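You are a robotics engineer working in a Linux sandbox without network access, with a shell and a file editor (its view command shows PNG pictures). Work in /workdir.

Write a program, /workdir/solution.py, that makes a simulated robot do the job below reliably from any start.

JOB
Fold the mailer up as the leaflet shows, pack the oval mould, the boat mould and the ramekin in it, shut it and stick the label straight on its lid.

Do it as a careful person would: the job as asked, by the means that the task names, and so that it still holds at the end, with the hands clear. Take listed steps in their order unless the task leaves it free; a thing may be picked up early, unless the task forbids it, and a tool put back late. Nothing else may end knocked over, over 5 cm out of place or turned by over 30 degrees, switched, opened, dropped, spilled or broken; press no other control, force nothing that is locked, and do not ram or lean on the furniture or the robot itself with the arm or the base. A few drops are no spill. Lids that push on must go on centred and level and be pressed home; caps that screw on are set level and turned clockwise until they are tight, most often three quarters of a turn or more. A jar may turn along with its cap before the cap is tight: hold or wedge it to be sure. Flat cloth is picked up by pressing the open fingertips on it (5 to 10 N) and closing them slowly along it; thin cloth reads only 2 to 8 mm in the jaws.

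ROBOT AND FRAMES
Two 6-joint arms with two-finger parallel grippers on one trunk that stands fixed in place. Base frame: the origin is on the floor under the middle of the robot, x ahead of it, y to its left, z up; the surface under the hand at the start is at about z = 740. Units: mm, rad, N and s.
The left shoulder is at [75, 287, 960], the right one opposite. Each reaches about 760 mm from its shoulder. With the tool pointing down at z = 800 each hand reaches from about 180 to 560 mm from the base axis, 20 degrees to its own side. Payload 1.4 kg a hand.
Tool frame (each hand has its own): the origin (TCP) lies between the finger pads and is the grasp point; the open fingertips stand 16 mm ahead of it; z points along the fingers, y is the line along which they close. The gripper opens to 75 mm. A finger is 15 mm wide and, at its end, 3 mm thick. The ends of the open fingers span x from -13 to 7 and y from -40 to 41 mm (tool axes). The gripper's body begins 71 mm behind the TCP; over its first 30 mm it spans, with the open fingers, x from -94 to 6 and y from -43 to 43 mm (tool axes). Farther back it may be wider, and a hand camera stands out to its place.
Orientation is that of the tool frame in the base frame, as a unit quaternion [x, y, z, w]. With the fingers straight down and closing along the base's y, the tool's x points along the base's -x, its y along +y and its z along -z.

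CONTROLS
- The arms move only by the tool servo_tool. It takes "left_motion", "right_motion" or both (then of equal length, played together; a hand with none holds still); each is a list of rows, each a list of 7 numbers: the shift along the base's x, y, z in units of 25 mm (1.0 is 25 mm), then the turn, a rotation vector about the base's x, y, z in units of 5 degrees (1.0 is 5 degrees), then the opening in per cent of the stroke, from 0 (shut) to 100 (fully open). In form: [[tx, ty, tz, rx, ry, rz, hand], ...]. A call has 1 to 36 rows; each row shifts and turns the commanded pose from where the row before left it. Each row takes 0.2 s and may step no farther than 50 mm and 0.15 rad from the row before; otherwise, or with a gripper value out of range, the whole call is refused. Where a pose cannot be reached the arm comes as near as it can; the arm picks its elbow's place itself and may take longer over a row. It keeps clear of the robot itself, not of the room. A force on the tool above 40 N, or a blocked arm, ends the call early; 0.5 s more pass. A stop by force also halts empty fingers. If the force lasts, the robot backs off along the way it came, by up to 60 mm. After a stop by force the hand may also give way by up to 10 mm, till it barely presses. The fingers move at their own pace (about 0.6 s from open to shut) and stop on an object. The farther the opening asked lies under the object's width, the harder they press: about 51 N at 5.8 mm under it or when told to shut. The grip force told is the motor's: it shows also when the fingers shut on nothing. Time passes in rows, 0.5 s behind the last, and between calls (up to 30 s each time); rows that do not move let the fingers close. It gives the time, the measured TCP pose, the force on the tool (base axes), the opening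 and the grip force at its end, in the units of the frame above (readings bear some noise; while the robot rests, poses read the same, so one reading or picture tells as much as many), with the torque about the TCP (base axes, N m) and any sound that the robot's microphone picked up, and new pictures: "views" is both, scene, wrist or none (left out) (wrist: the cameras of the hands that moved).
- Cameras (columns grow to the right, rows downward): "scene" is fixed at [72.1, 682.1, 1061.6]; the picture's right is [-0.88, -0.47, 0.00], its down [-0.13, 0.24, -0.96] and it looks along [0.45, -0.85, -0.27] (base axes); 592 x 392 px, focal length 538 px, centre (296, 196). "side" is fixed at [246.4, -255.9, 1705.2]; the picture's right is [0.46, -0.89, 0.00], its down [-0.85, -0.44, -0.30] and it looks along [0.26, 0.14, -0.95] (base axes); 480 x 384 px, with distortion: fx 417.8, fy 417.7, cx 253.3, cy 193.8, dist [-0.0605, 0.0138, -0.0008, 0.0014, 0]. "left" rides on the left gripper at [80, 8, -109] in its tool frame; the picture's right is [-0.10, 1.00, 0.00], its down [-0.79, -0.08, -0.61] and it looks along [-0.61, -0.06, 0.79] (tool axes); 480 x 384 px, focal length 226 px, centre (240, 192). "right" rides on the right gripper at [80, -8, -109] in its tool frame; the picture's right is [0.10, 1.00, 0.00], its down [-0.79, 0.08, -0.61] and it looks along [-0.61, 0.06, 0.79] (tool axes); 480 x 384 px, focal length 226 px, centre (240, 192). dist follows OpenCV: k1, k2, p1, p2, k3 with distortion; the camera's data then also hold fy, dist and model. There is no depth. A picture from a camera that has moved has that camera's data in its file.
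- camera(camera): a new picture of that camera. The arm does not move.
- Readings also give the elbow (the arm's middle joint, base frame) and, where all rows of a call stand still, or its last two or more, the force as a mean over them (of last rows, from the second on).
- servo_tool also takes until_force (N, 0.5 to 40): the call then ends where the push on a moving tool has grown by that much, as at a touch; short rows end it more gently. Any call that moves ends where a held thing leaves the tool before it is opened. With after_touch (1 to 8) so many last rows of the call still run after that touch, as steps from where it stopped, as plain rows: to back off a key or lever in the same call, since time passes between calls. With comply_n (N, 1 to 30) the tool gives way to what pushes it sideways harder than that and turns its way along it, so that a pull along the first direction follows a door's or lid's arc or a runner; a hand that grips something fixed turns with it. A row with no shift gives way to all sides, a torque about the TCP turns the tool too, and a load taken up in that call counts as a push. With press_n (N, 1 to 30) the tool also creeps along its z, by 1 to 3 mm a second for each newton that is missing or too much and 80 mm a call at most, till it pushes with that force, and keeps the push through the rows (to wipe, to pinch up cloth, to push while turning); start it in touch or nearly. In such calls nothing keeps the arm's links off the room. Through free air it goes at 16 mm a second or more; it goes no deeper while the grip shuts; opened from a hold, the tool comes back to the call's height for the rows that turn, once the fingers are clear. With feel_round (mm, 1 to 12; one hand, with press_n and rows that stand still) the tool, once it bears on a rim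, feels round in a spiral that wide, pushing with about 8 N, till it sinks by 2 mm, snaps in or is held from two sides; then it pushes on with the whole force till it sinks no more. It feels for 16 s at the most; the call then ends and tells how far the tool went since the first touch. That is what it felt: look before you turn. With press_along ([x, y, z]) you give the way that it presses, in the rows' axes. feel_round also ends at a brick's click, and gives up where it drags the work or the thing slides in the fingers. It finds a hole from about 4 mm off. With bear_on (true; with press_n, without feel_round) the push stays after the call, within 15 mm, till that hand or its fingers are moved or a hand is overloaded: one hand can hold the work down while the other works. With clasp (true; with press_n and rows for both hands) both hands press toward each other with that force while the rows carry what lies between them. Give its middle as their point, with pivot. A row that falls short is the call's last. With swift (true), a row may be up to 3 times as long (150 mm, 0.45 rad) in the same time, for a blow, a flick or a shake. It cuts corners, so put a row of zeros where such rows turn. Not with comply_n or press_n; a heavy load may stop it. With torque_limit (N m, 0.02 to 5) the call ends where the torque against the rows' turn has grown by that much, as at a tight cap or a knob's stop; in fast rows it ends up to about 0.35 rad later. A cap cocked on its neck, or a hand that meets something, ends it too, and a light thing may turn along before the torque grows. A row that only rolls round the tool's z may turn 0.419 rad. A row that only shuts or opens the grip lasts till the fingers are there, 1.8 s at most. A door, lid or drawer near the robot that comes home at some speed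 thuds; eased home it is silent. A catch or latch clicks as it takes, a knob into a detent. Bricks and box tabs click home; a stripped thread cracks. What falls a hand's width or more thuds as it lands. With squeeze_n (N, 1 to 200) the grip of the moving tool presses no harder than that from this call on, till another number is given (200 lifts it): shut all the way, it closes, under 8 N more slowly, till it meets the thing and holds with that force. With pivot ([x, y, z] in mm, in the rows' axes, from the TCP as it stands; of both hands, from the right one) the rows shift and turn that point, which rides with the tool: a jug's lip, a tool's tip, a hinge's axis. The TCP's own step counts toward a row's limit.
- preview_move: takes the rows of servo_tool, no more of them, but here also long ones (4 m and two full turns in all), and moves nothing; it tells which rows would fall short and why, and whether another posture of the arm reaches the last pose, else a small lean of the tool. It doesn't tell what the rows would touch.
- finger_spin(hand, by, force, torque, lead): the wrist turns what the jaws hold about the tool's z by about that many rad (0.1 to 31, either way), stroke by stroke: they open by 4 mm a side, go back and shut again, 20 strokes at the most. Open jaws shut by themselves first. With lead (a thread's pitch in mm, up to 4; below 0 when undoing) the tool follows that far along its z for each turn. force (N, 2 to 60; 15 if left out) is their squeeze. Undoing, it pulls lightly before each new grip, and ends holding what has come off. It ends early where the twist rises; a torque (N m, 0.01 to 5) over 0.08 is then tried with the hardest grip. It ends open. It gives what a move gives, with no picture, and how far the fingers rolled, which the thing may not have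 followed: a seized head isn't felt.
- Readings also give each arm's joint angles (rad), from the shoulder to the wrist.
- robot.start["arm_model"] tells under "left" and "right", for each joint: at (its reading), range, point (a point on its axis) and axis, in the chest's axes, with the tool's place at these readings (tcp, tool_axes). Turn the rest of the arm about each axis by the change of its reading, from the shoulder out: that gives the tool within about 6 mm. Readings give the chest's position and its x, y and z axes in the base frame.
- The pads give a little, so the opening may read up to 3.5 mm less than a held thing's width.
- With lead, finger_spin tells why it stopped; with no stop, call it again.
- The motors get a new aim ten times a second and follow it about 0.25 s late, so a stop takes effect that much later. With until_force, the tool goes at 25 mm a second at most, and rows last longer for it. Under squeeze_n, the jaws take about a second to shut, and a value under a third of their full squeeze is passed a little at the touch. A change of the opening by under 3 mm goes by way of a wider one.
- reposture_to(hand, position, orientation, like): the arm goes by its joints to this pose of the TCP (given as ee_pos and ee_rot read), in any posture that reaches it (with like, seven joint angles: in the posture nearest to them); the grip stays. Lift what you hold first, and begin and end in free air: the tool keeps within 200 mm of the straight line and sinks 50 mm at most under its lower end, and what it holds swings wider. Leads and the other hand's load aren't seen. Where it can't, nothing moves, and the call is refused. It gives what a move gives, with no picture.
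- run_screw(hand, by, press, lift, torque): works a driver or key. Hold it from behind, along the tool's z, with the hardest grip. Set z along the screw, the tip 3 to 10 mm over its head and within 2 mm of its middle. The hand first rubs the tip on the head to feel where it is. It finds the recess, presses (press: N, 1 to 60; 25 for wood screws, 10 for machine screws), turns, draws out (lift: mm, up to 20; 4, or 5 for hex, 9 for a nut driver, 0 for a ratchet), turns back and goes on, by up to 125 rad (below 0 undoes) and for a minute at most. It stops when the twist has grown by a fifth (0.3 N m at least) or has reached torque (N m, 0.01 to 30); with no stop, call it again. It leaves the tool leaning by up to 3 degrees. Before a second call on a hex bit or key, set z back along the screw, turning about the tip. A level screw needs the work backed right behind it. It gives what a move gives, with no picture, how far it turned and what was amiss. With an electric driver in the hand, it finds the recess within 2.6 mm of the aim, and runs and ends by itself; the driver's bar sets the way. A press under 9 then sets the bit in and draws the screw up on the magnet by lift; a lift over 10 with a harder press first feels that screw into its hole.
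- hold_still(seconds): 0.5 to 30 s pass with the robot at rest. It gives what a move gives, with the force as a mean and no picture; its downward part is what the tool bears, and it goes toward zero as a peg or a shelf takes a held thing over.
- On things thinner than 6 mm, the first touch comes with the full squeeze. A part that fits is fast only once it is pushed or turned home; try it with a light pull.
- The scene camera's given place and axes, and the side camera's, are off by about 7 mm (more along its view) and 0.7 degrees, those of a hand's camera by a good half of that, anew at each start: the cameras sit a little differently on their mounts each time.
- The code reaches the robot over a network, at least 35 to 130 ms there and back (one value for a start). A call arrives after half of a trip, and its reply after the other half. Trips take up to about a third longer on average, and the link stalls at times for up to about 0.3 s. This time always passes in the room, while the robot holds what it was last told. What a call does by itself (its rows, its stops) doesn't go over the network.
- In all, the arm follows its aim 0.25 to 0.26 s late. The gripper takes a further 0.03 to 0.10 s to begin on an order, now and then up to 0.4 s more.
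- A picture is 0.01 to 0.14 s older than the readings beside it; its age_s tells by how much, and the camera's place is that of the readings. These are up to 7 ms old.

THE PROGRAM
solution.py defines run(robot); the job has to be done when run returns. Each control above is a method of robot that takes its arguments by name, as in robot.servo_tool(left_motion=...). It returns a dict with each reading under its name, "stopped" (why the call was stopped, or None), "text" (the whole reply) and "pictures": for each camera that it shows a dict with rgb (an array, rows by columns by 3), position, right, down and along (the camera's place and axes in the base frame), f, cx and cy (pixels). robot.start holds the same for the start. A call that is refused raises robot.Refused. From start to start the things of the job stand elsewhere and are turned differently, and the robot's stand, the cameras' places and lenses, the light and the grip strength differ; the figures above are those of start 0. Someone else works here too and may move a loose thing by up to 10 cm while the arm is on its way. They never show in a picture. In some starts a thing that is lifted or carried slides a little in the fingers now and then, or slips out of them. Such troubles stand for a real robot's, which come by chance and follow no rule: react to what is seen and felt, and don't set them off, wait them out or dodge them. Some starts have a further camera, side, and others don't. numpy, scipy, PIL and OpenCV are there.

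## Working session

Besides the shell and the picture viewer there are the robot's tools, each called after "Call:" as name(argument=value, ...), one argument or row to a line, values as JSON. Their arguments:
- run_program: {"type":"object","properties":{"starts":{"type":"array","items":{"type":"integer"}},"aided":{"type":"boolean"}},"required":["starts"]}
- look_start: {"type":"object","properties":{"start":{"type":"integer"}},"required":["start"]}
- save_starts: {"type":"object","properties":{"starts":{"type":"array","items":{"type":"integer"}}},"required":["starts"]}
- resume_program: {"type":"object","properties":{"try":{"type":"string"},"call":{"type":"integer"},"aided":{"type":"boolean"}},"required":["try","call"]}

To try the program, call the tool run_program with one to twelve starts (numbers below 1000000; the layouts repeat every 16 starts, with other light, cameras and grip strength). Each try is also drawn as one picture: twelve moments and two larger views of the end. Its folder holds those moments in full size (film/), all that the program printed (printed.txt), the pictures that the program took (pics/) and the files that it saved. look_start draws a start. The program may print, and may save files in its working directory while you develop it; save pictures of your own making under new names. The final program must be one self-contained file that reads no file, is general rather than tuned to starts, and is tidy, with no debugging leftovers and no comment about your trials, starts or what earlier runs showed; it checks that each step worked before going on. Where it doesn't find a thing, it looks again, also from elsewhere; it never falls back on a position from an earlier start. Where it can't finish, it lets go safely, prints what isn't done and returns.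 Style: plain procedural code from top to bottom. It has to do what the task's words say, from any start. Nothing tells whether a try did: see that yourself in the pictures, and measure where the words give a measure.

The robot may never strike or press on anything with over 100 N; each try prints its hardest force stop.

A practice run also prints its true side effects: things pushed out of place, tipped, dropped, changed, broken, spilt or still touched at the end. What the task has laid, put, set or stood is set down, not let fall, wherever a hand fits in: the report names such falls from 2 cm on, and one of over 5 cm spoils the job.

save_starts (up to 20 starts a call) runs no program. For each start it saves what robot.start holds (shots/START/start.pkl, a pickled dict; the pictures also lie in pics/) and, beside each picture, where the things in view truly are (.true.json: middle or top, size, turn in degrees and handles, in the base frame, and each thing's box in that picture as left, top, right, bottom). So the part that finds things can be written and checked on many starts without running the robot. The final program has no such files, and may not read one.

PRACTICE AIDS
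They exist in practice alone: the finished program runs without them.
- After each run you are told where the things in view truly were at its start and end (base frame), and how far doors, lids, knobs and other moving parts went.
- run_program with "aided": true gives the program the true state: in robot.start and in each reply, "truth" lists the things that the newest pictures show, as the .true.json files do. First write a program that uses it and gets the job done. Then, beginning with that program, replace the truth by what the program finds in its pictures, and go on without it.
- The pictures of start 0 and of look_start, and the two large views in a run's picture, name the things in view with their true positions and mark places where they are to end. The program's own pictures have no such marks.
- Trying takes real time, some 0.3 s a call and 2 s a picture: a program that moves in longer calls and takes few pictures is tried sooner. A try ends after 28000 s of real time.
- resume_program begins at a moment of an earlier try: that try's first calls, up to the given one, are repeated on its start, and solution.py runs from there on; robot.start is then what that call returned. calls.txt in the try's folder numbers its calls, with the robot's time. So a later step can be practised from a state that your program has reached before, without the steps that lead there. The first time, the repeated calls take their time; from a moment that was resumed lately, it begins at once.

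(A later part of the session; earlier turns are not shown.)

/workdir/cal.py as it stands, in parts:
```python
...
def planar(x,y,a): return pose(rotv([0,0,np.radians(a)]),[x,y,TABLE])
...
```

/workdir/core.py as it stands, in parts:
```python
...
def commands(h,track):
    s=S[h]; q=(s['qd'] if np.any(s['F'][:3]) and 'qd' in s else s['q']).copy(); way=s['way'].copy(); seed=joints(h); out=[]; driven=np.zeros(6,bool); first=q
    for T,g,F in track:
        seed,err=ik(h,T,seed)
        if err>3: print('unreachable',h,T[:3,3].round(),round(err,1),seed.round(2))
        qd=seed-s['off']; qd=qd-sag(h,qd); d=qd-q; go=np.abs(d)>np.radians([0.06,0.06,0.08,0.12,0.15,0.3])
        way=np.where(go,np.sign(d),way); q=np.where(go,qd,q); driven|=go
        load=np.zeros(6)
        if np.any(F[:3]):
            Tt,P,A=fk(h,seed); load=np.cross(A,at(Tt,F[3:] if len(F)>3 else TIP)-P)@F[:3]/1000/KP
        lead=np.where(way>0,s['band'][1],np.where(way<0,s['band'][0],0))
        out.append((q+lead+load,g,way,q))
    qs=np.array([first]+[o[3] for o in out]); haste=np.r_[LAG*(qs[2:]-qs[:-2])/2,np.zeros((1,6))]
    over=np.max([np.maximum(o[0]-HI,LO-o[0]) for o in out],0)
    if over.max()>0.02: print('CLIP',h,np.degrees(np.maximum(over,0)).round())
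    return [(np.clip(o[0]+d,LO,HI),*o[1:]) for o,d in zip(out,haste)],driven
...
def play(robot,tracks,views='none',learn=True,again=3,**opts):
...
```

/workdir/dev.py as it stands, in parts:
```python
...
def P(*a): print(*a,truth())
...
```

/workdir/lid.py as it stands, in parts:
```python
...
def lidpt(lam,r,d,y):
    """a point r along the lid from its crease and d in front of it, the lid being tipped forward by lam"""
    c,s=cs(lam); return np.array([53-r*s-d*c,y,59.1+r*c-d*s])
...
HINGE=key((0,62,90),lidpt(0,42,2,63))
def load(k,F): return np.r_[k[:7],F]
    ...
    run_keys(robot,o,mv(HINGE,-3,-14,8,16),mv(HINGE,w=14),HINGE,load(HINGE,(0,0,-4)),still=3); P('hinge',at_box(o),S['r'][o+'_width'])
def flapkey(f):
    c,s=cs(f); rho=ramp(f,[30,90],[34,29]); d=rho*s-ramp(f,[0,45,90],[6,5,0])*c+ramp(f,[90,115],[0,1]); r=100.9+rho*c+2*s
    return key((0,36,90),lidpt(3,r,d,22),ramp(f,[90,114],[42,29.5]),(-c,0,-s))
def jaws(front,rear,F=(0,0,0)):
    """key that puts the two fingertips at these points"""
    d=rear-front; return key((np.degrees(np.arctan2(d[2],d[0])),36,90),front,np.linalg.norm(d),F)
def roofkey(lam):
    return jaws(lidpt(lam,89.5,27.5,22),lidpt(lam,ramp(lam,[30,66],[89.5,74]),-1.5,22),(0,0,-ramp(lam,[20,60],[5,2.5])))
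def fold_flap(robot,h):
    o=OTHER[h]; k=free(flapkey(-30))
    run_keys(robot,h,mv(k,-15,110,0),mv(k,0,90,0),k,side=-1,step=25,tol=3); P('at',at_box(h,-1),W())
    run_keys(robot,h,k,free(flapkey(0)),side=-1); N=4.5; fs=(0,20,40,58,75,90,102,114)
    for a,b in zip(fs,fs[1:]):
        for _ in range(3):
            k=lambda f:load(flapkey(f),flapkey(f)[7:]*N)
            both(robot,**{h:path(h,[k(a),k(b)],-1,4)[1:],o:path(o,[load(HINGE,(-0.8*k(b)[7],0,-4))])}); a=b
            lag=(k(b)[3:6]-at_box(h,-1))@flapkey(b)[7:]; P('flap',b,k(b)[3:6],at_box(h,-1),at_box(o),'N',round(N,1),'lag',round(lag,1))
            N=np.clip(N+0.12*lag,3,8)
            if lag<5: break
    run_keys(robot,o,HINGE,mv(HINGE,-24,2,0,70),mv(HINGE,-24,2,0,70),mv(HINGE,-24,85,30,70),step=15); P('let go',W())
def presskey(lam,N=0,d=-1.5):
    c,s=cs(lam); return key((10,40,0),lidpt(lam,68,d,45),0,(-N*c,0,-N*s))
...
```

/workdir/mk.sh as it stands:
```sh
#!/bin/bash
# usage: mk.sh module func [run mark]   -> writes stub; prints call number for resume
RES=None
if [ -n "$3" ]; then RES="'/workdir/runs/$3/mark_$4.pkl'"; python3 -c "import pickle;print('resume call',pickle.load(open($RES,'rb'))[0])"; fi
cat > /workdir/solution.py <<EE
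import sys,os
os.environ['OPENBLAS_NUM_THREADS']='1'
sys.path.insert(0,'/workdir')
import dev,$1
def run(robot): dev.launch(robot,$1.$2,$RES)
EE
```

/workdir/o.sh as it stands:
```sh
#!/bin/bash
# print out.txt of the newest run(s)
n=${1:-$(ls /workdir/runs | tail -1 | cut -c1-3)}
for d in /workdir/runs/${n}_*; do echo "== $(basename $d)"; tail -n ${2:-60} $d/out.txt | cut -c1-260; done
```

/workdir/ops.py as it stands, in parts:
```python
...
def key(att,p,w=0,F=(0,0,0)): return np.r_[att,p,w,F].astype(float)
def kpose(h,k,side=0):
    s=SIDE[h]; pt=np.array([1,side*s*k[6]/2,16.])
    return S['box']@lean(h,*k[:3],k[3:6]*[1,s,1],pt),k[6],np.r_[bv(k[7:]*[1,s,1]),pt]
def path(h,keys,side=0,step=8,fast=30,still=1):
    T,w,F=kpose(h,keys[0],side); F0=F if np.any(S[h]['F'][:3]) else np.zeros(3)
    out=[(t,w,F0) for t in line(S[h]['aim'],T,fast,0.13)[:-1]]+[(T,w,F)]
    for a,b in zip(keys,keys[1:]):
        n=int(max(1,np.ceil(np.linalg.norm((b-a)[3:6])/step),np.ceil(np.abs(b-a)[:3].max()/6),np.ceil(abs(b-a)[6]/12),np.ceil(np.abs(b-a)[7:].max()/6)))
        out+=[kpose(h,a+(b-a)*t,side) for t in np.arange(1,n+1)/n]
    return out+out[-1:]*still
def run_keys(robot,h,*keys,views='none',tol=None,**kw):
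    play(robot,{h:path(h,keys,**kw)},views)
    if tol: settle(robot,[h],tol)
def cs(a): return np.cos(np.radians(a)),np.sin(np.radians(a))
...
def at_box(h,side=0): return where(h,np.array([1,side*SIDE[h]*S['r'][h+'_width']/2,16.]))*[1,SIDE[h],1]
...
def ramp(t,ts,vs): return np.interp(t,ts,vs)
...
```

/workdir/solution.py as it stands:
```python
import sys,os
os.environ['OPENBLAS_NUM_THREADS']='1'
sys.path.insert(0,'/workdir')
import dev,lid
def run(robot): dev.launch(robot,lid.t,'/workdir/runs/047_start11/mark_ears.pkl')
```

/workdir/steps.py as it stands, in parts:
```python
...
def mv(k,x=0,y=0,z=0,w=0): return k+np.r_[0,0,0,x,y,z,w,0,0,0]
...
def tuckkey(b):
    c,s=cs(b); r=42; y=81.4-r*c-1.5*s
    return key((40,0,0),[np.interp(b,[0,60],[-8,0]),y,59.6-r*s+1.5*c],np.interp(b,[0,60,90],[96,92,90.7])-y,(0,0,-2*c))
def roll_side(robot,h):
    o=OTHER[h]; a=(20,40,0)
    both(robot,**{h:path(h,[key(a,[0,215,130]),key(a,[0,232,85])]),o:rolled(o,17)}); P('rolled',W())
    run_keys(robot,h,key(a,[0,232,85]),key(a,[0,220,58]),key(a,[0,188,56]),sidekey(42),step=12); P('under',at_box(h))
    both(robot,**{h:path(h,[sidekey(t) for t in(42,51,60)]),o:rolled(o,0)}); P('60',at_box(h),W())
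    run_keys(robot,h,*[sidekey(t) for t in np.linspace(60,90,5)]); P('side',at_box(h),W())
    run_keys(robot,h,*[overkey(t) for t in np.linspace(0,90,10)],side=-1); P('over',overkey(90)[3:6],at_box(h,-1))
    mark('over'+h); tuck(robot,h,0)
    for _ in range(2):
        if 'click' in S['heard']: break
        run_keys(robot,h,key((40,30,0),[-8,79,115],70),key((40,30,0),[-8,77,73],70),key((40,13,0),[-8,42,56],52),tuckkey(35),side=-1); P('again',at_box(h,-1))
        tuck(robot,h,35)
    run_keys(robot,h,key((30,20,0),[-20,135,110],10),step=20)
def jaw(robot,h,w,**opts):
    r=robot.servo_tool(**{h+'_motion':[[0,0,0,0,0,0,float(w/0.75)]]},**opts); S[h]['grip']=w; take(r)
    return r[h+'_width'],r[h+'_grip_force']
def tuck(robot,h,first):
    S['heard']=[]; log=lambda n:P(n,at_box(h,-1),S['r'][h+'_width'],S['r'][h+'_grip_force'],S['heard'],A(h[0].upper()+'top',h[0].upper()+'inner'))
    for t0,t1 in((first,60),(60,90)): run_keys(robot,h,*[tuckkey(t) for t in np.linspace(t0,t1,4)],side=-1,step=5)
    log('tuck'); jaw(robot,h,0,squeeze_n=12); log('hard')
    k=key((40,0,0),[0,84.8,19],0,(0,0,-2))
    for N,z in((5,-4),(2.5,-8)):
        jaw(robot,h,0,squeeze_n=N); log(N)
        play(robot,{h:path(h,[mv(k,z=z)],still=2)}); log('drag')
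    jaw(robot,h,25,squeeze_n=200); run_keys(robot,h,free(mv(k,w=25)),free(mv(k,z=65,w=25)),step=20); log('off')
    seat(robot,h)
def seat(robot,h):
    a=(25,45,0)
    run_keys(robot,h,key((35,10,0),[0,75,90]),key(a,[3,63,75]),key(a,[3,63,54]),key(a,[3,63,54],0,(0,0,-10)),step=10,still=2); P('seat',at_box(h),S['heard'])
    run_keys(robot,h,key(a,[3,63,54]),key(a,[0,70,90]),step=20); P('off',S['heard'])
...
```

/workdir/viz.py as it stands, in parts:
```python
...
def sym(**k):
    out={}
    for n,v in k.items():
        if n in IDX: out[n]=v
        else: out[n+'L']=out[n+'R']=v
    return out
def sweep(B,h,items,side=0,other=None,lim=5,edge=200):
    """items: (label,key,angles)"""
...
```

```bash
cd /workdir && python3 - <<'E'
s=open('core.py').read()
s=s.replace("if err>3: print('unreachable',h,T[:3,3].round(),round(err,1),seed.round(2))","worst=max(worst,err)")
s=s.replace("driven=np.zeros(6,bool); first=q","driven=np.zeros(6,bool); first=q; worst=0")
s=s.replace("    qs=np.array([first]","    if worst>3: print('UNREACH',h,round(worst),T[:3,3].round())\n    if worst>40: raise RuntimeError('out of reach')\n    qs=np.array([first]")
open('core.py','w').write(s)
E
head -42 runs/056*/out.txt | grep -v -E '^[0-9]+ (rolled|under|60|side|ear|wing|flat|grip) ' | cut -c1-150
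```

```text
112 over [-8.  39.  61.1] [-7.5 36.9 61.6] Rinner=12 Router=88 Rtop=87 @[401.0, 0.0, 742.0] 1 t0
112 MARK overright
114 STOP stopped in row 8 (right hand): the held thing left the tool; the comma
115 tuck [ 7.3 75.8 24.2] 10.8 2.3 [] Rtop=70.4 Rinner=107.8 Rinner=108 Router=90 Rtop=70 @[403.0, 2.0, 741.0] 2 t0
116 hard [ 7.2 77.3 23.9] 9.1 18.5 [] Rtop=66.7 Rinner=113.2 Rinner=113 Rtop=67 @[403.0, 1.0, 742.0] 2 t0
117 5 [ 7.2 77.3 23.9] 9.1 18.2 [] Rtop=66.8 Rinner=113.1  @[403.0, 1.0, 742.0] 2 t0
118 drag [ 5.7 75.8 22.9] 9.1 18.8 [] Rtop=66.9 Rinner=113.0  @[403.0, 1.0, 742.0] 2 t0
119 2.5 [ 5.7 75.8 22.9] 9.1 18.3 [] Rtop=67.0 Rinner=112.9  @[403.0, 1.0, 742.0] 2 t0
120 drag [ 5.7 75.9 22.8] 9.1 18.0 [] Rtop=67.1 Rinner=112.8  @[403.0, 1.0, 742.0] 2 t0
122 off [-5.8 70.3 82.1] 25.0 0.0 [] Rtop=53.2 Rinner=64.5 Rfear=87 Rinner=64 Router=52 Rtop=53 @[397.0, -7.0, 745.0] 1 t2
123 seat [ 6.2 60.3 59.7] [] Rbear=96 Rinner=75 Router=55 Rtop=44 Rwing=-3 @[398.0, -4.0, 742.0] 1 t1
124 off [] Rbear=90 Rinner=66 Router=50 Rtop=47 Rwing=-1 @[397.0, -4.0, 742.0] 1 t0
125 again [12.9 44.  59.7] Rbear=144 Rinner=100 Router=75 Rtop=17 @[412.0, 8.0, 741.0] 4 t0
127 tuck [46.4 75.  63.6] 11.0 2.2 [] Rtop=66.1 Rinner=49.4 Rbear=118 Rinner=49 Router=70 Rtop=66 front=88 @[417.0, 13.0, 742.0] 6 t0
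128 hard [44.8 73.9 63.2] 0.1 40.8 [] Rtop=62.1 Rinner=55.1 Rbear=94 Rinner=55 Router=62 Rtop=62 @[416.0, 12.0, 742.0] 5 t0
129 5 [44.8 73.9 63.2] 0.1 40.9 [] Rtop=61.9 Rinner=55.4  @[416.0, 12.0, 742.0] 5 t0
130 drag [44.5 62.8 62.7] 0.1 41.4 [] Rtop=52.8 Rinner=65.5 Rinner=66 Rtop=53 @[416.0, 12.0, 742.0] 5 t0
131 2.5 [44.4 62.4 62.6] 0.1 40.7 [] Rtop=52.6 Rinner=65.7  @[416.0, 12.0, 742.0] 5 t0
132 drag [47.4 59.6 61.5] 0.1 40.7 [] Rtop=49.0 Rinner=69.7 Rinner=70 Rtop=49 @[416.0, 12.0, 742.0] 5 t0
134 off [ 1.8 74.5 81.3] 25.2 0.0 [] Rtop=44.5 Rinner=65.5 Rbear=90 Rinner=66 Router=52 Rtop=44 front=90 @[401.0, 0.0, 743.0] 2 t1
135 seat [ 5.8 61.3 58.9] [] Rinner=80 Router=48 Rtop=42 @[401.0, 1.0, 742.0] 2 t0
136 off [] Rinner=65 Router=45 Rtop=44 @[399.0, 0.0, 742.0] 2 t0
137 again [-0.4 49.9 51.3] Rbear=170 Rfear=162 Rinner=93 Router=59 Rtop=28 @[408.0, 8.0, 741.0] 3 t0
139 tuck [11.8 48.9 51.5] 59.9 51.7 [] Rtop=31.4 Rinner=89.6 Rbear=152 Rfear=148 Rinner=90 Rtop=31 front=87 @[417.0, 11.0, 742.0] 4 t0
140 hard [12.9 52.9 49. ] 60.1 14.4 [] Rtop=38.2 Rinner=83.3 Rbear=122 Rfear=122 Rinner=83 Router=52 Rtop=38 @[418.0, 11.0, 742.0] 4 t0
141 5 [13.5 60.  39.9] 59.1 2.6 [] Rtop=49.4 Rinner=73.3 Rbear=97 Rfear=90 Rinner=73 Router=44 Rtop=49 @[417.0, 10.0, 742.0] 4 t0
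142 STOP stopped in row 3 (right hand): the held thing left the tool; the comma
143 drag [ 2.8 67.2 14.2] 51.4 5.7 [] Rtop=39.5 Rinner=66.1 Rfear=88 Rinner=66 Router=49 Rtop=40 front=89 @[407.0, 6.0, 742.0] 3 t0
144 2.5 [ 2.8 67.3 14.2] 51.3 6.5 [] Rtop=39.5 Rinner=66.1  @[407.0, 6.0, 742.0] 3 t0
145 drag [ 3.5 67.1 14.8] 51.3 6.0 [] Rtop=39.6 Rinner=65.7  @[407.0, 6.0, 742.0] 3 t0
147 STOP stopped in row 5 (right hand): the held thing left the tool; the comma
148 off [-7.4 81.5 64.3] 24.8 1.2 [] Rtop=17.9 Rinner=25.9 Rinner=26 Router=71 Rtop=18 @[402.0, 0.0, 742.0] 2 t0
149 seat [21.1 73.5 59.2] [] Rbear=102 Rfear=107 Rinner=-0 Router=91 Rtop=-47 front=88 @[426.0, 18.0, 743.0] 7 t1
150 off [] Rbear=97 Rfear=93 Rinner=-3 Router=89 Rtop=-41 @[418.0, 3.0, 746.0] 5 t3
151 MARK sideR
163 at [-91.6  89.4  26.2] Ltop=1 @[412.0, 86.0, 741.0] -12 t0
```

```bash
cd /workdir && cat > exp10.py <<'E'
from lid import *
def a(robot):
    h=R; robot.camera(camera='side')
    S['heard']=[]; log=lambda n:P(n,at_box(h,-1),S['r'][h+'_width'],S['r'][h+'_grip_force'],S['heard'],A(h[0].upper()+'top',h[0].upper()+'inner'))
    for t0,t1 in((0,60),(60,90)): run_keys(robot,h,*[tuckkey(t) for t in np.linspace(t0,t1,4)],side=-1,step=5)
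    log('tuck'); k=key((40,0,0),[0,84.8,19],0,(0,0,-2))
    for w in(6.5,9.6,6,10.0,6,10.4):
        jaw(robot,h,w); log(w)
    for w,N in((10.4,6),(9.2,6),(9.2,10)):
        play(robot,{h:path(h,[load(mv(k,w=w),(0,0,-N))],still=3)}); log(('drag',w,N))
E
./mk.sh exp10 a 056_start11 overright
```

```text
resume call 112
```

Call:
resume_program(
  try="056_start11",
  call=112,
  aided=true,
)

```text
start 11: the program ran to its end; ended at 261 s after 13 calls; force stops 0; side effects: sb box front is still touched; sb box right side is still touched; sb box right inner is still touched; picture: runs/057_start11/film.png
truly, at the start (base frame, mm): mailer middle [427.0, -25.0, 741.0], turned -90.0 degrees; oval mould middle [450.0, -374.0, 749.0], turned -26.0 degrees; mailer inside top [431.0, -25.0, 743.0], turned -90.0 degrees; boat mould middle [470.0, 304.0, 748.0], turned 167.0 degrees; ramekin middle [577.0, 300.0, 751.0], turned 129.0 degrees; label middle [524.0, -355.0, 815.0], turned -90.0 degrees; mailer right front ear middle [348.0, -132.0, 741.0], turned to -0.0 degrees (shut 90.0, open 0.0); mailer left front ear middle [348.0, 83.0, 741.0], turned to -0.0 degrees (shut 90.0, open 0.0); mailer right wall top middle [427.0, -174.0, 741.0], turned to -0.0 degrees (shut 90.0, open 0.0); mailer right outer wall middle [427.0, -142.0, 741.0], turned to -0.0 degrees (shut 90.0, open 0.0); mailer right inner wall middle [427.0, -206.0, 741.0], turned to -0.0 degrees (shut 90.0, open 0.0); mailer left wall top middle [427.0, 125.0, 741.0], turned to -0.0 degrees (shut 90.0, open 0.0); mailer left outer wall middle [427.0, 93.0, 741.0], turned to -0.0 degrees (shut 90.0, open 0.0); mailer left inner wall middle [427.0, 157.0, 741.0], turned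 to -0.0 degrees (shut 90.0, open 0.0); mailer front wall middle [347.0, -24.0, 741.0], turned to -0.0 degrees (shut 90.0, open 0.0); mailer right back ear middle [506.0, -132.0, 741.0], turned to 0.0 degrees (shut 90.0, open 0.0)
truly, at the end (base frame, mm): mailer middle [396.0, -2.0, 742.0], turned -89.0 degrees; oval mould middle [450.0, -374.0, 749.0], turned -26.0 degrees; mailer inside top [400.0, -2.0, 743.0], turned -89.0 degrees; boat mould middle [470.0, 304.0, 748.0], turned 167.0 degrees; ramekin middle [577.0, 300.0, 751.0], turned 129.0 degrees; label middle [524.0, -355.0, 815.0], turned -90.0 degrees; mailer right outer wall middle [397.0, -91.0, 771.0], turned to 89.6 degrees (shut 90.0, open 0.0); mailer right inner wall middle [397.0, -84.0, 772.0], turned to 95.1 degrees (shut 90.0, open 0.0); mailer right front ear middle [368.0, -88.0, 769.0], turned to 89.5 degrees (shut 90.0, open 0.0); mailer right wall top middle [397.0, -87.0, 800.0], turned to 85.4 degrees (shut 90.0, open 0.0); mailer right back ear middle [426.0, -87.0, 770.0], turned to 89.4 degrees (shut 90.0, open 0.0); mailer left front ear middle [329.0, 99.0, 769.0], turned to -41.7 degrees (shut 90.0, open 0.0); mailer front wall middle [345.0, -3.0, 770.0], turned to 90.8 degrees (shut 90.0, open 0.0); mailer left back ear middle [424.0, 83.0, 769.0], turned to 90.0 degrees (shut 90.0, open 0.0); mailer left outer wall middle [395.0, 115.0, 742.0], turned to 0.8 degrees (shut 90.0, open 0.0); mailer back wall middle [448.0, -2.0, 771.0], turned to 88.9 degrees (shut 90.0, open 0.0)
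truly, parts that move: mailer right front ear turns from 90 (shut) to 0 (open) degrees: -0 at the start, -0 to 89.6 on the way, 89.5 at the end; mailer left front ear turns from 90 (shut) to 0 (open) degrees: -0 at the start, -41.8 to -0 on the way, -41.7 at the end; mailer right wall top turns from 90 (shut) to 0 (open) degrees: -0 at the start, -0 to 99 on the way, 85.4 at the end; mailer right outer wall turns from 90 (shut) to 0 (open) degrees: -0 at the start, -0 to 90.1 on the way, 89.6 at the end; mailer right inner wall turns from 90 (shut) to 0 (open) degrees: -0 at the start, -0 to 106.8 on the way, 95.1 at the end; mailer left wall top turns from 90 (shut) to 0 (open) degrees: -0 at the start, -0 to 2.4 on the way, 2.4 at the end; mailer left outer wall turns from 90 (shut) to 0 (open) degrees: -0 at the start, -0 to 13.7 on the way, 0.8 at the end; mailer left inner wall turns from 90 (shut) to 0 (open) degrees: -0 at the start, -0 to 1.3 on the way, 1.3 at the end
```

```bash
cd /workdir && ./o.sh "" 30 | cut -c1-100
```

```text
== 057_start11
115 STOP stopped in row 8 (right hand): the held thing left the tool; the comma
116 tuck [ 2.4 76.7 19.9] 10.7 0.2 ['click'] Rtop=81.1 Rinner=98.1 Lbear=90 Lfear=-42 Rbear=89 Rfear
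117 6.5 [ 0.7 78.  18.7] 8.6 32.9 ['click'] Rtop=82.2 Rinner=98.3  @[401.0, 0.0, 742.0] 2 t0
118 9.6 [-0.6 77.8 17.8] 9.6 1.1 ['click'] Rtop=83.0 Rinner=97.1 Rtop=83 @[401.0, 0.0, 742.0] 2 t0
119 6 [-0.4 78.3 17.8] 9.3 28.2 ['click'] Rtop=83.4 Rinner=97.1  @[401.0, 0.0, 742.0] 2 t0
120 10.0 [-1.6 78.6 17.1] 9.8 0.6 ['click'] Rtop=83.9 Rinner=96.2 Rinner=96 @[401.0, -1.0, 742.0] 2 
121 6 [-1.6 79.  17.1] 9.0 27.9 ['click'] Rtop=84.1 Rinner=96.4  @[400.0, -1.0, 742.0] 2 t0
122 10.4 [-2.6 78.8 15.9] 10.9 0.2 ['click'] Rtop=83.9 Rinner=95.4 back=89 @[400.0, -1.0, 742.0] 2 t
123 ('drag', 10.4, 6) [-8.2 79.6 12.6] 10.9 0.2 ['click'] Rtop=84.4 Rinner=94.8  @[398.0, -2.0, 742.
124 ('drag', 9.2, 6) [-10.   80.9  11.6] 10.0 0.2 ['click'] Rtop=85.3 Rinner=94.9 Rtop=85 @[397.0, -
125 ('drag', 9.2, 10) [-11.9  80.8  10.6] 10.0 3.0 ['click'] Rtop=85.4 Rinner=95.1  @[396.0, -2.0, 7
125 MARK end
125 END real 33 cpu 1 sim 260.6
```

```bash
cd /workdir && cat > exp10.py <<'E'
from lid import *
def a(robot):
    h=R; robot.camera(camera='side')
    S['heard']=[]; log=lambda n:print(n,at_box(h,-1),S['r'][h+'_width'],S['r'][h+'_grip_force'],S['heard'],A(h[0].upper()+'top',h[0].upper()+'inner'))
    for t0,t1 in((0,60),(60,82)): run_keys(robot,h,*[mv(tuckkey(t),z=3) for t in np.linspace(t0,t1,4)],side=-1,step=5)
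    log('tuck'); k=key((40,0,0),[0,84.8,19],0,(0,0,-2))
    jaw(robot,h,6); log(6)
    for w in(9.6,6,10.0,6,10.4):
        if w==9.6: play(robot,{h:path(h,[load(mv(k,w=6),(0,0,-6))],still=2)}); log('push')
        jaw(robot,h,w); log(w)
E
./mk.sh exp10 a 056_start11 overright
```

```text
resume call 112
```

Call:
resume_program(
  try="056_start11",
  call=112,
  aided=true,
)

```text
start 11: the program ran to its end; ended at 256 s after 10 calls; force stops 0; side effects: sb box front is still touched; sb box right inner is still touched; picture: runs/058_start11/film.png
truly, at the start (base frame, mm): mailer middle [427.0, -25.0, 741.0], turned -90.0 degrees; oval mould middle [450.0, -374.0, 749.0], turned -26.0 degrees; mailer inside top [431.0, -25.0, 743.0], turned -90.0 degrees; boat mould middle [470.0, 304.0, 748.0], turned 167.0 degrees; ramekin middle [577.0, 300.0, 751.0], turned 129.0 degrees; label middle [524.0, -355.0, 815.0], turned -90.0 degrees; mailer right front ear middle [348.0, -132.0, 741.0], turned to -0.0 degrees (shut 90.0, open 0.0); mailer left front ear middle [348.0, 83.0, 741.0], turned to -0.0 degrees (shut 90.0, open 0.0); mailer right wall top middle [427.0, -174.0, 741.0], turned to -0.0 degrees (shut 90.0, open 0.0); mailer right outer wall middle [427.0, -142.0, 741.0], turned to -0.0 degrees (shut 90.0, open 0.0); mailer right inner wall middle [427.0, -206.0, 741.0], turned to -0.0 degrees (shut 90.0, open 0.0); mailer left wall top middle [427.0, 125.0, 741.0], turned to -0.0 degrees (shut 90.0, open 0.0); mailer left outer wall middle [427.0, 93.0, 741.0], turned to -0.0 degrees (shut 90.0, open 0.0); mailer left inner wall middle [427.0, 157.0, 741.0], turned to -0.0 degrees (shut 90.0, open 0.0); mailer front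 wall middle [347.0, -24.0, 741.0], turned to -0.0 degrees (shut 90.0, open 0.0); mailer right back ear middle [506.0, -132.0, 741.0], turned to 0.0 degrees (shut 90.0, open 0.0)
truly, at the end (base frame, mm): mailer middle [402.0, -1.0, 741.0], turned -89.0 degrees; oval mould middle [450.0, -374.0, 749.0], turned -26.0 degrees; mailer inside top [406.0, -1.0, 743.0], turned -89.0 degrees; boat mould middle [470.0, 304.0, 748.0], turned 167.0 degrees; ramekin middle [577.0, 300.0, 751.0], turned 129.0 degrees; label middle [524.0, -355.0, 815.0], turned -90.0 degrees; mailer right outer wall middle [404.0, -89.0, 771.0], turned to 89.6 degrees (shut 90.0, open 0.0); mailer right inner wall middle [404.0, -83.0, 772.0], turned to 98.0 degrees (shut 90.0, open 0.0); mailer right front ear middle [376.0, -87.0, 769.0], turned to 89.5 degrees (shut 90.0, open 0.0); mailer right wall top middle [404.0, -86.0, 800.0], turned to 81.9 degrees (shut 90.0, open 0.0); mailer right back ear middle [434.0, -85.0, 770.0], turned to 89.4 degrees (shut 90.0, open 0.0); mailer left front ear middle [333.0, 99.0, 769.0], turned to -41.7 degrees (shut 90.0, open 0.0); mailer front wall middle [351.0, -2.0, 770.0], turned to 90.8 degrees (shut 90.0, open 0.0); mailer left back ear middle [430.0, 85.0, 770.0], turned to 90.0 degrees (shut 90.0, open 0.0); mailer left outer wall middle [399.0, 117.0, 742.0], turned to 0.8 degrees (shut 90.0, open 0.0); mailer back wall middle [454.0, 0.0, 771.0], turned to 88.2 degrees (shut 90.0, open 0.0)
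truly, parts that move: mailer right front ear turns from 90 (shut) to 0 (open) degrees: -0 at the start, -0 to 90.1 on the way, 89.5 at the end; mailer left front ear turns from 90 (shut) to 0 (open) degrees: -0 at the start, -41.8 to -0 on the way, -41.7 at the end; mailer right wall top turns from 90 (shut) to 0 (open) degrees: -0 at the start, -0 to 98.4 on the way, 81.9 at the end; mailer right outer wall turns from 90 (shut) to 0 (open) degrees: -0 at the start, -0 to 90.4 on the way, 89.6 at the end; mailer right inner wall turns from 90 (shut) to 0 (open) degrees: -0 at the start, -0 to 109.6 on the way, 98 at the end; mailer left wall top turns from 90 (shut) to 0 (open) degrees: -0 at the start, -0 to -0 on the way, -0 at the end; mailer left outer wall turns from 90 (shut) to 0 (open) degrees: -0 at the start, -0 to 0.9 on the way, 0.8 at the end; mailer left inner wall turns from 90 (shut) to 0 (open) degrees: -0 at the start, -0 to -0 on the way, -0 at the end
```

```bash
cd /workdir && ./o.sh "" 30 | cut -c1-100
```

```text
== 058_start11
115 tuck [ 4.6 66.2 27.7] 19.7 20.2 [] Rtop=85.9 Rinner=77.4
116 6 [ 8.4 75.6 28.2] 8.8 32.8 [] Rtop=70.5 Rinner=109.6
117 push [ 7.4 75.8 26.7] 8.7 32.9 [] Rtop=70.7 Rinner=109.4
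118 9.6 [-2.4 78.1 12.5] 9.7 0.9 ['click'] Rtop=80.6 Rinner=99.8
119 6 [-2.  78.2 12.7] 8.8 29.1 ['click'] Rtop=80.6 Rinner=99.8
120 10.0 [-2.6 78.6 11.9] 9.9 0.7 ['click'] Rtop=81.1 Rinner=99.0
121 6 [-2.7 79.1 11.8] 8.3 35.0 ['click'] Rtop=81.7 Rinner=98.8
122 10.4 [-2.4 78.3 11.8] 10.9 0.1 ['click'] Rtop=81.9 Rinner=98.0
122 MARK end
122 END real 29 cpu 1 sim 256.4
```

```bash
cd /workdir && python3 - <<'E'
s=open('steps.py').read()
a=s.index("    log('tuck'); jaw("); b=s.index("def seat(")
s=s[:a]+'''    log('tuck'); k=key((40,0,0),[0,84.8,22],12)
    for w in(9.6,10.0,9.4):
        if 'click' in S['heard']: break
        if w!=9.6: jaw(robot,h,13); run_keys(robot,h,mv(k,z=2))
        jaw(robot,h,6); play(robot,{h:path(h,[np.r_[k[:6],6,0,0,-6]],still=1)}); jaw(robot,h,w); log(w)
    jaw(robot,h,25); run_keys(robot,h,mv(k,w=13),mv(k,z=62,w=13),step=20); log('off')
    seat(robot,h)
'''+s[b:]
s=s.replace("run_keys(robot,h,key((40,30,0),[-8,79,115],70),key((40,30,0),[-8,77,73],70),key((40,13,0),[-8,42,56],52),tuckkey(35),side=-1)","run_keys(robot,h,key((40,35,0),[-8,83,115],70),key((40,35,0),[-8,81,76],70),key((40,35,0),[-8,34,80],70,(0,-3.5,0)),key((40,10,0),[-8,42,54],50,(0,-2,0)),tuckkey(35),side=-1)")
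s=s.replace("    run_keys(robot,h,key((30,20,0),[-20,135,110],10),step=20)\ndef jaw","    if 'click' not in S['heard']: raise RuntimeError('side not latched')\n    run_keys(robot,h,key((30,20,0),[-20,135,110],10),step=20)\ndef jaw")
open('steps.py','w').write(s)
E
./mk.sh lid t 047_start11 ears
```

```text
resume call 106
```

Call:
resume_program(
  try="047_start11",
  call=106,
  aided=true,
)

```text
start 11: the program ran to its end; ended at 480 s after 132 calls; force stops 0; side effects: none; picture: runs/059_start11/film.png
truly, at the start (base frame, mm): mailer middle [427.0, -25.0, 741.0], turned -90.0 degrees; oval mould middle [450.0, -374.0, 749.0], turned -26.0 degrees; mailer inside top [431.0, -25.0, 743.0], turned -90.0 degrees; boat mould middle [470.0, 304.0, 748.0], turned 167.0 degrees; ramekin middle [577.0, 300.0, 751.0], turned 129.0 degrees; label middle [524.0, -355.0, 815.0], turned -90.0 degrees; mailer right front ear middle [348.0, -132.0, 741.0], turned to -0.0 degrees (shut 90.0, open 0.0); mailer left front ear middle [348.0, 83.0, 741.0], turned to -0.0 degrees (shut 90.0, open 0.0); mailer right wall top middle [427.0, -174.0, 741.0], turned to -0.0 degrees (shut 90.0, open 0.0); mailer right outer wall middle [427.0, -142.0, 741.0], turned to -0.0 degrees (shut 90.0, open 0.0); mailer right inner wall middle [427.0, -206.0, 741.0], turned to -0.0 degrees (shut 90.0, open 0.0); mailer left wall top middle [427.0, 125.0, 741.0], turned to -0.0 degrees (shut 90.0, open 0.0); mailer left outer wall middle [427.0, 93.0, 741.0], turned to -0.0 degrees (shut 90.0, open 0.0); mailer left inner wall middle [427.0, 157.0, 741.0], turned to -0.0 degrees (shut 90.0, open 0.0); mailer front wall middle [347.0, -24.0, 741.0], turned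 to -0.0 degrees (shut 90.0, open 0.0); mailer right back ear middle [506.0, -132.0, 741.0], turned to 0.0 degrees (shut 90.0, open 0.0)
truly, at the end (base frame, mm): mailer middle [426.0, 1.0, 741.0], turned -85.0 degrees; oval mould middle [450.0, -374.0, 749.0], turned -26.0 degrees; mailer inside top [430.0, 1.0, 743.0], turned -85.0 degrees; boat mould middle [470.0, 304.0, 748.0], turned 167.0 degrees; ramekin middle [577.0, 300.0, 751.0], turned 129.0 degrees; label middle [524.0, -355.0, 815.0], turned -90.0 degrees; mailer left lid wing middle [418.0, 72.0, 813.0], turned to 103.3 degrees (shut 90.0, open 0.0); mailer left wall top middle [419.0, 86.0, 799.0], turned to 93.1 degrees (shut 90.0, open 0.0); mailer left outer wall middle [419.0, 89.0, 771.0], turned to 89.5 degrees (shut 90.0, open 0.0); mailer left inner wall middle [420.0, 82.0, 771.0], turned to 86.2 degrees (shut 90.0, open 0.0); mailer left front ear middle [391.0, 83.0, 769.0], turned to 89.5 degrees (shut 90.0, open 0.0); mailer left back ear middle [448.0, 88.0, 769.0], turned to 89.5 degrees (shut 90.0, open 0.0); mailer right lid wing middle [430.0, -74.0, 812.0], turned to 95.5 degrees (shut 90.0, open 0.0); mailer tuck flap middle [372.0, -4.0, 851.0], turned to 54.0 degrees (shut 90.0, open 0.0); mailer right wall top middle [433.0, -84.0, 799.0], turned to 90.8 degrees (shut 90.0, open 0.0); mailer lid middle [436.0, 2.0, 829.0], turned to 52.2 degrees (shut 90.0, open 0.0)
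truly, parts that move: mailer right front ear turns from 90 (shut) to 0 (open) degrees: -0 at the start, -0 to 90 on the way, 89.5 at the end; mailer left front ear turns from 90 (shut) to 0 (open) degrees: -0 at the start, -41.8 to 164 on the way, 89.5 at the end; mailer right wall top turns from 90 (shut) to 0 (open) degrees: -0 at the start, -0 to 99.3 on the way, 90.8 at the end; mailer right outer wall turns from 90 (shut) to 0 (open) degrees: -0 at the start, -0 to 90.4 on the way, 89.5 at the end; mailer right inner wall turns from 90 (shut) to 0 (open) degrees: -0 at the start, -0 to 110.3 on the way, 88.5 at the end; mailer left wall top turns from 90 (shut) to 0 (open) degrees: -0 at the start, -0 to 97.7 on the way, 93.1 at the end; mailer left outer wall turns from 90 (shut) to 0 (open) degrees: -0 at the start, -0 to 90.3 on the way, 89.5 at the end; mailer left inner wall turns from 90 (shut) to 0 (open) degrees: -0 at the start, -0 to 111.4 on the way, 86.2 at the end
```

```bash
cd /workdir && ./o.sh "" 100 | grep -v -E '^[0-9]+ (rolled|under|60|side|ear|wing|flat|grip|over|off) ' | cut -c1-150
```

```text
== 059_start11
112 MARK overright
114 STOP stopped in row 8 (right hand): the held thing left the tool; the comma
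115 tuck [ 2.2 77.3 19.5] 11.0 0.4 [] Rtop=70.2 Rinner=108.5 Rinner=108 Rtop=70 @[401.0, 0.0, 741.0] 2 t0
118 9.6 [-9.5 81.2 12.6] 9.8 1.2 [] Rtop=76.1 Rinner=104.2 Rinner=104 Rtop=76 @[398.0, -3.0, 742.0] 1 t0
123 10.0 [-10.4  80.2  11.9] 10.1 0.3 ['click'] Rtop=81.4 Rinner=99.0 Rinner=99 Rtop=81 @[398.0, -3.0, 742.0] 1 t0
126 seat [ 2.1 66.5 49.8] ['click'] Rinner=88 Rtop=91 Rwing=-2 @[397.0, -2.0, 742.0] 1 t0
128 MARK sideR
139 at [-88.5  87.6  26.4]  @[396.0, -4.0, 742.0] 1 t0
147 MARK overleft
149 tuck [ 6.4 74.8 26.5] 10.3 6.1 [] Ltop=69.8 Linner=108.4 Linner=108 Ltop=70 @[401.0, -10.0, 741.0] 0 t0
152 9.6 [-6.7 79.5 19.1] 8.6 22.1 [] Ltop=69.6 Linner=110.5 Linner=110 @[398.0, -7.0, 742.0] 1 t0
157 10.0 [-8.  78.2 14.5] 10.4 4.3 [] Ltop=70.3 Linner=108.0 Linner=108 @[398.0, -6.0, 741.0] 0 t0
162 9.4 [-5.  80.9 17.7] 8.7 22.5 [] Ltop=69.6 Linner=110.5 Linner=110 @[398.0, -5.0, 742.0] 1 t0
165 seat [-1.1 65.6 50.3] []  @[398.0, -5.0, 742.0] 1 t0
167 again [-5.6 46.7 35. ] Linner=81 Louter=84 Ltop=54 @[398.0, -5.0, 741.0] 1 t0
169 STOP stopped in row 8 (left hand): the held thing left the tool; the comman
170 tuck [ 0.4 77.5 20.1] 10.7 2.2 [] Ltop=70.3 Linner=108.1 Linner=108 Louter=90 Ltop=70 @[399.0, -6.0, 742.0] 0 t0
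173 9.6 [-7.4 79.2 15.2] 12.8 0.6 [] Ltop=70.1 Linner=108.1  @[398.0, -5.0, 742.0] 1 t0
178 10.0 [-8.6 81.3 15.1] 9.2 16.8 [] Ltop=69.4 Linner=110.6 Linner=111 @[398.0, -4.0, 742.0] 1 t0
183 9.4 [-6.  80.9 14.1] 9.7 1.1 [] Ltop=75.3 Linner=104.9 Linner=105 Ltop=75 @[399.0, -4.0, 742.0] 1 t0
186 seat [ 0.9 65.3 46.8] ['click'] Linner=86 Ltop=95 @[398.0, -4.0, 742.0] 1 t0
188 MARK sideL
194 lid [ 54.4  47.  126.5] 2.3 front~90.2 back~85.2 lid=4.7 lid=5 @[404.0, 6.0, 742.0] 1 t0
195 at [ 77.8 109.6 114.8] back=87 @[404.0, 6.0, 741.0] 1 t0
201 hinge [ 52.2  58.9 106.3] 4.0  @[406.0, 3.0, 742.0] 1 t0
203 at [ 78.  109.6 111.8] lid=3 @[408.0, 3.0, 742.0] 3 t0
208 MARK wings
213 at [ 69.3  21.8 188.2] front~90.2 back=88.2 lid=1.9  @[409.0, 6.0, 742.0] 4 t0
215 flap 20 [ 39.6  22.  192.1] [ 42.   21.8 192.2] [ 51.8  61.6 105.5] N 4.5 lag 2.3 flap=12 @[409.0, 6.0, 741.0] 4 t0
216 flap 40 [ 28.9  22.  185.6] [ 39.3  21.7 191.3] [ 51.   60.9 105.4] N 4.8 lag 11.6 flap=15 @[409.0, 6.0, 741.0] 4 t0
217 flap 40 [ 28.9  22.  185.6] [ 39.3  21.7 191.3] [ 51.3  60.8 105.5] N 6.2 lag 11.6  @[409.0, 6.0, 741.0] 4 t0
218 flap 40 [ 28.9  22.  185.6] [ 37.1  21.7 190.8] [ 51.5  61.  105.3] N 7.6 lag 9.6 flap=19 @[409.0, 6.0, 741.0] 4 t0
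219 flap 58 [ 21.8  22.  177. ] [ 13.9  23.6 166. ] [ 51.5  61.  105.3] N 8.0 lag -13.5 flap=81 @[409.0, 6.0, 742.0] 4 t0
220 flap 75 [ 18.5  22.  168.1] [ 14.7  23.6 161.4] [ 50.9  61.2 105. ] N 6.4 lag -7.4 flap=89 @[409.0, 6.0, 742.0] 4 t0
221 flap 90 [ 18.7  22.  160.3] [ 15.7  23.5 150.7] [ 50.7  61.2 104.9] N 5.5 lag -9.6 flap=108 @[409.0, 6.0, 741.0] 4 t0
222 flap 102 [ 19.1  22.  154.3] [ 18.3  24.1 151.2] [ 51.4  61.1 105.4] N 4.3 lag -2.8  @[410.0, 5.0, 741.0] 5 t0
223 flap 114 [ 20.8  22.  148.5] [ 23.2  23.7 151.1] [ 51.2  61.3 105.1] N 4.0 lag 1.4 flap=111 @[410.0, 5.0, 741.0] 5 t0
224 let go front~90.2 back=88.3 lid=3.5 Lwing=104 @[413.0, 6.0, 742.0] 4 t0
224 MARK flap
225 close 20 [ 20.   36.   90.   -3.5  22.  133.8  29. ] [ -8.3  22.6 132.6] [ 20.1  22.6 142.5] back=91 flap=116 lid=21 @[413.0, 6.0, 741.0] 4 t0
226 close 35 [ 30.8  36.   90.  -20.9  22.  116.6  29.1] [-26.   22.8 116.6] [  0.2  22.6 131.9] flap=113 lid=36 @[413.0, 6.0, 741.0] 4 t0
227 close 52 [ 33.9  36.   90.  -34.5  22.   92.5  30.5] [-46.8  25.1  75.7] [-21.   24.5  91. ] flap=82 lid=71 @[421.0, 5.0, 741.0] 4 t0
228 close 66 [ 37.9  36.   90.  -39.9  22.   70.4  32.9] [-47.2  24.8  58. ] [-20.4  24.2  77.4] flap=71 lid=81 @[425.0, 6.0, 741.0] 4 t0
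233 held [-23.6  48.8  71. ] flap=68 @[425.0, 6.0, 741.0] 4 t0
234 away [-24.5  48.3  70.9]  @[425.0, 6.0, 741.0] 4 t0
235 shut [-24.5  50.2  61.3] [] flap=39 lid=87 @[425.0, 5.0, 741.0] 4 t0
236 done front~91.3 back~91.3 lid=52.2 [] flap=54 lid=52 @[426.0, 1.0, 741.0] 5 t0
238 front~91.3 back~91.3 lid=52.2  @[426.0, 1.0, 741.0] 5 t0
238 MARK end
238 END real 378 cpu 6 sim None
```

```bash
cd /workdir && cat > t1.py <<'E'
from viz import *
from lid import *
for bx in(385,410):
  S['box']=planar(bx,0,0)
  for out,Y in((36,22),(50,45),(62,55),(72,58)):
    row=[]
    for lam,b in((3,-35),(3,-25),(3,-15),(3,0),(35,0),(35,15),(66,35),(66,50),(66,66)):
        T,_,_=kpose(R,key((b,out,90),lidpt(lam,89.5,27.5,Y),29),-1); q,e=ik(R,T,None,100); m=np.degrees(np.minimum(q-LO,HI-q))
        row.append(f"{lam}/{b}:"+(f"X{e:.0f}" if e>1 else f"{m.min():.0f}J{m.argmin()+1}"))
    print(bx,out,*row)
E
python3 t1.py
```

```text
385 36 3/-35:X83 3/-25:8J4 3/-15:25J4 3/0:46J4 35/0:58J4 35/15:55J3 66/35:31J3 66/50:22J3 66/66:4J4
385 50 3/-35:8J4 3/-25:24J4 3/-15:37J5 3/0:43J5 35/0:44J5 35/15:44J3 66/35:21J3 66/50:13J3 66/66:X91
385 62 3/-35:21J5 3/-25:23J5 3/-15:26J5 3/0:30J5 35/0:31J5 35/15:36J5 66/35:19J3 66/50:5J4 66/66:X143
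385 72 3/-35:13J5 3/-25:15J5 3/-15:17J5 3/0:20J5 35/0:21J5 35/15:25J5 66/35:19J4 66/50:X12 66/66:X143
410 36 3/-35:X38 3/-25:X19 3/-15:19J4 3/0:42J4 35/0:54J4 35/15:61J3 66/35:35J3 66/50:26J3 66/66:7J4
410 50 3/-35:X7 3/-25:17J4 3/-15:33J4 3/0:42J5 35/0:43J5 35/15:50J5 66/35:26J3 66/50:18J3 66/66:X55
410 62 3/-35:16J4 3/-25:23J5 3/-15:26J5 3/0:30J5 35/0:30J5 35/15:35J5 66/35:24J3 66/50:11J4 66/66:X92
410 72 3/-35:13J5 3/-25:15J5 3/-15:17J5 3/0:20J5 35/0:20J5 35/15:24J5 66/35:25J4 66/50:5J4 66/66:X92
```

```bash
cd /workdir && python3 - <<'E'
s=open('steps.py').read()
a=s.index("    log('tuck'); k=key("); b=s.index("def seat(")
s=s[:a]+'''    log('tuck'); k=key((40,0,0),[0,84.8,25],15); w=9.9; width=S['r'][h+'_width']
    for i in range(8):
        if 'click' in S['heard']: break
        if i: run_keys(robot,h,k)
        if i or width>10.3: width=jaw(robot,h,w)[0]
        play(robot,{h:path(h,[np.r_[k[:5],21,S[h]['grip'],0,0,-6]],still=1)}); log((round(w,1),width)); jaw(robot,h,15)
        w+=0.3*(width<9.5)-0.3*(width>10.3)
    jaw(robot,h,25); run_keys(robot,h,mv(k,w=10),mv(k,z=59,w=10),step=20); log('off')
    seat(robot,h)
'''+s[b:]
s=s.replace("[96,92,90.7]","[96,92,89.9]").replace("y,59.6-r*s+1.5*c]","y,59.6-r*s+1.5*c+ramp(b,[65,90],[0,7])]")
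open('steps.py','w').write(s)
s=open('lid.py').read()
a=s.index("def flapkey"); b=s.index("def fold_flap(")
s=s[:a]+'''def flapkey(f):
    c,s=cs(f); rho=ramp(f,[30,90],[34,30]); d=rho*s-ramp(f,[0,45,90],[6,5,0])*c+ramp(f,[90,115],[0,1]); r=100.9+rho*c+2*s
    return key((ramp(f,[75,118],[0,-19]),50,90),lidpt(3,r,d,45),ramp(f,[95,118],[42,31]),(-c,0,-s))
def roofkey(lam):
    return key((ramp(lam,[3,66],[-19,50]),50,90),lidpt(lam,88.5,27.5,45),ramp(lam,[3,66],[31,29]),(ramp(lam,[3,45],[-1.5,0]),0,-ramp(lam,[15,50],[4,1.5])))
'''+s[b:]
s=s.replace("N=4.5; fs=(0,20,40,58,75,90,102,114)","N=5.5; fs=(0,20,40,58,75,90,104,118)").replace("for _ in range(3):\n            k=lambda f","for _ in range(2):\n            k=lambda f").replace("N=np.clip(N+0.12*lag,3,8)","N=np.clip(N+0.1*lag,3.5,7.5)")
s=s.replace("run_keys(robot,h,mv(k,-15,110,0),mv(k,0,90,0),k,","run_keys(robot,h,mv(k,-15,100,0),mv(k,0,70,0),k,")
open('lid.py','w').write(s)
E
cat > t1.py <<'E'
from viz import *
import lid,ops
from lid import *
B=planar(412,0,0)
base=sym(front=90,back=88,lid=3,outer=90,top=90,inner=90,fear=90,bear=90,wing=98)
sweep(B,R,[(f,flapkey(f),{**base,'flap':max(f,0)}) for f in(-30,0,60,90,104,118)],side=-1,other=HINGE,lim=8)
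sweep(B,R,[(l,roofkey(l),{**base,'back':90,'flap':118,'lid':l}) for l in(3,30,50,66)],side=-1,other=presskey(66),lim=8)
E
python3 t1.py; ./mk.sh lid t 047_start11 ears
```

```text
-30: f+/flap=8  LR 
0: f+/flap=-3  LR 
60: f+/flap=-7  LR 
90: f+/flap=-4 f-/lid=5 f-/flap=8  LR 
104: f+/flap=-3 f-/lid=0 f-/flap=6  LR 
118: f-/lid=-5 f+/flap=-1 f-/flap=5 f-/wingR=5  LR 
3: f+/flap=-3 f-/lid=-0  LR 
30: f+/flap=-3 f-/lid=-0  LR 
50: f+/flap=-3 f-/lid=-1 f-/flap=7 f-/wingR=8  LR 
66: f+/flap=-4 f-/lid=-1 f-/flap=6 f-/wingR=7  LR 
resume call 106
```

Call:
resume_program(
  try="047_start11",
  call=106,
  aided=true,
)

```text
start 11: the program ran to its end; ended at 449 s after 109 calls; force stops 0; side effects: sb box on the floor; picture: runs/060_start11/film.png
truly, at the start (base frame, mm): mailer middle [427.0, -25.0, 741.0], turned -90.0 degrees; oval mould middle [450.0, -374.0, 749.0], turned -26.0 degrees; mailer inside top [431.0, -25.0, 743.0], turned -90.0 degrees; boat mould middle [470.0, 304.0, 748.0], turned 167.0 degrees; ramekin middle [577.0, 300.0, 751.0], turned 129.0 degrees; label middle [524.0, -355.0, 815.0], turned -90.0 degrees; mailer right front ear middle [348.0, -132.0, 741.0], turned to -0.0 degrees (shut 90.0, open 0.0); mailer left front ear middle [348.0, 83.0, 741.0], turned to -0.0 degrees (shut 90.0, open 0.0); mailer right wall top middle [427.0, -174.0, 741.0], turned to -0.0 degrees (shut 90.0, open 0.0); mailer right outer wall middle [427.0, -142.0, 741.0], turned to -0.0 degrees (shut 90.0, open 0.0); mailer right inner wall middle [427.0, -206.0, 741.0], turned to -0.0 degrees (shut 90.0, open 0.0); mailer left wall top middle [427.0, 125.0, 741.0], turned to -0.0 degrees (shut 90.0, open 0.0); mailer left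 outer wall middle [427.0, 93.0, 741.0], turned to -0.0 degrees (shut 90.0, open 0.0); mailer left inner wall middle [427.0, 157.0, 741.0], turned to -0.0 degrees (shut 90.0, open 0.0); mailer front wall middle [347.0, -24.0, 741.0], turned to -0.0 degrees (shut 90.0, open 0.0); mailer right back ear middle [506.0, -132.0, 741.0], turned to 0.0 degrees (shut 90.0, open 0.0)
truly, at the end (base frame, mm): mailer middle [383.0, -92.0, 53.0], turned -128.0 degrees; oval mould middle [450.0, -374.0, 749.0], turned -26.0 degrees; boat mould middle [470.0, 304.0, 748.0], turned 167.0 degrees; ramekin middle [577.0, 300.0, 751.0], turned 129.0 degrees; label middle [524.0, -355.0, 815.0], turned -90.0 degrees; plain silver cup middle [418.0, 400.0, 753.0], turned -128.0 degrees; fluted gold cup middle [494.0, 400.0, 753.0], turned -128.0 degrees; label feeder middle [569.0, -355.0, 777.0], turned -90.0 degrees; plain silver cup middle [418.0, 475.0, 753.0], turned -141.0 degrees; fluted gold cup middle [494.0, 475.0, 753.0], turned -141.0 degrees; plain silver cup middle [418.0, 550.0, 753.0], turned -154.0 degrees
truly, parts that move: mailer right front ear turns from 90 (shut) to 0 (open) degrees: -0 at the start, -0 to 89.8 on the way, 89.4 at the end; mailer left front ear turns from 90 (shut) to 0 (open) degrees: -0 at the start, -41.8 to 164 on the way, 89.5 at the end; mailer right wall top turns from 90 (shut) to 0 (open) degrees: -0 at the start, -0 to 98.9 on the way, 87.6 at the end; mailer right outer wall turns from 90 (shut) to 0 (open) degrees: -0 at the start, -0 to 90.3 on the way, 89.5 at the end; mailer right inner wall turns from 90 (shut) to 0 (open) degrees: -0 at the start, -0 to 108.5 on the way, 91.7 at the end; mailer left wall top turns from 90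 (shut) to 0 (open) degrees: -0 at the start, -0 to 97.7 on the way, 93.4 at the end; mailer left outer wall turns from 90 (shut) to 0 (open) degrees: -0 at the start, -0 to 90.2 on the way, 89.5 at the end; mailer left inner wall turns from 90 (shut) to 0 (open) degrees: -0 at the start, -0 to 109.8 on the way, 85.9 at the end
```

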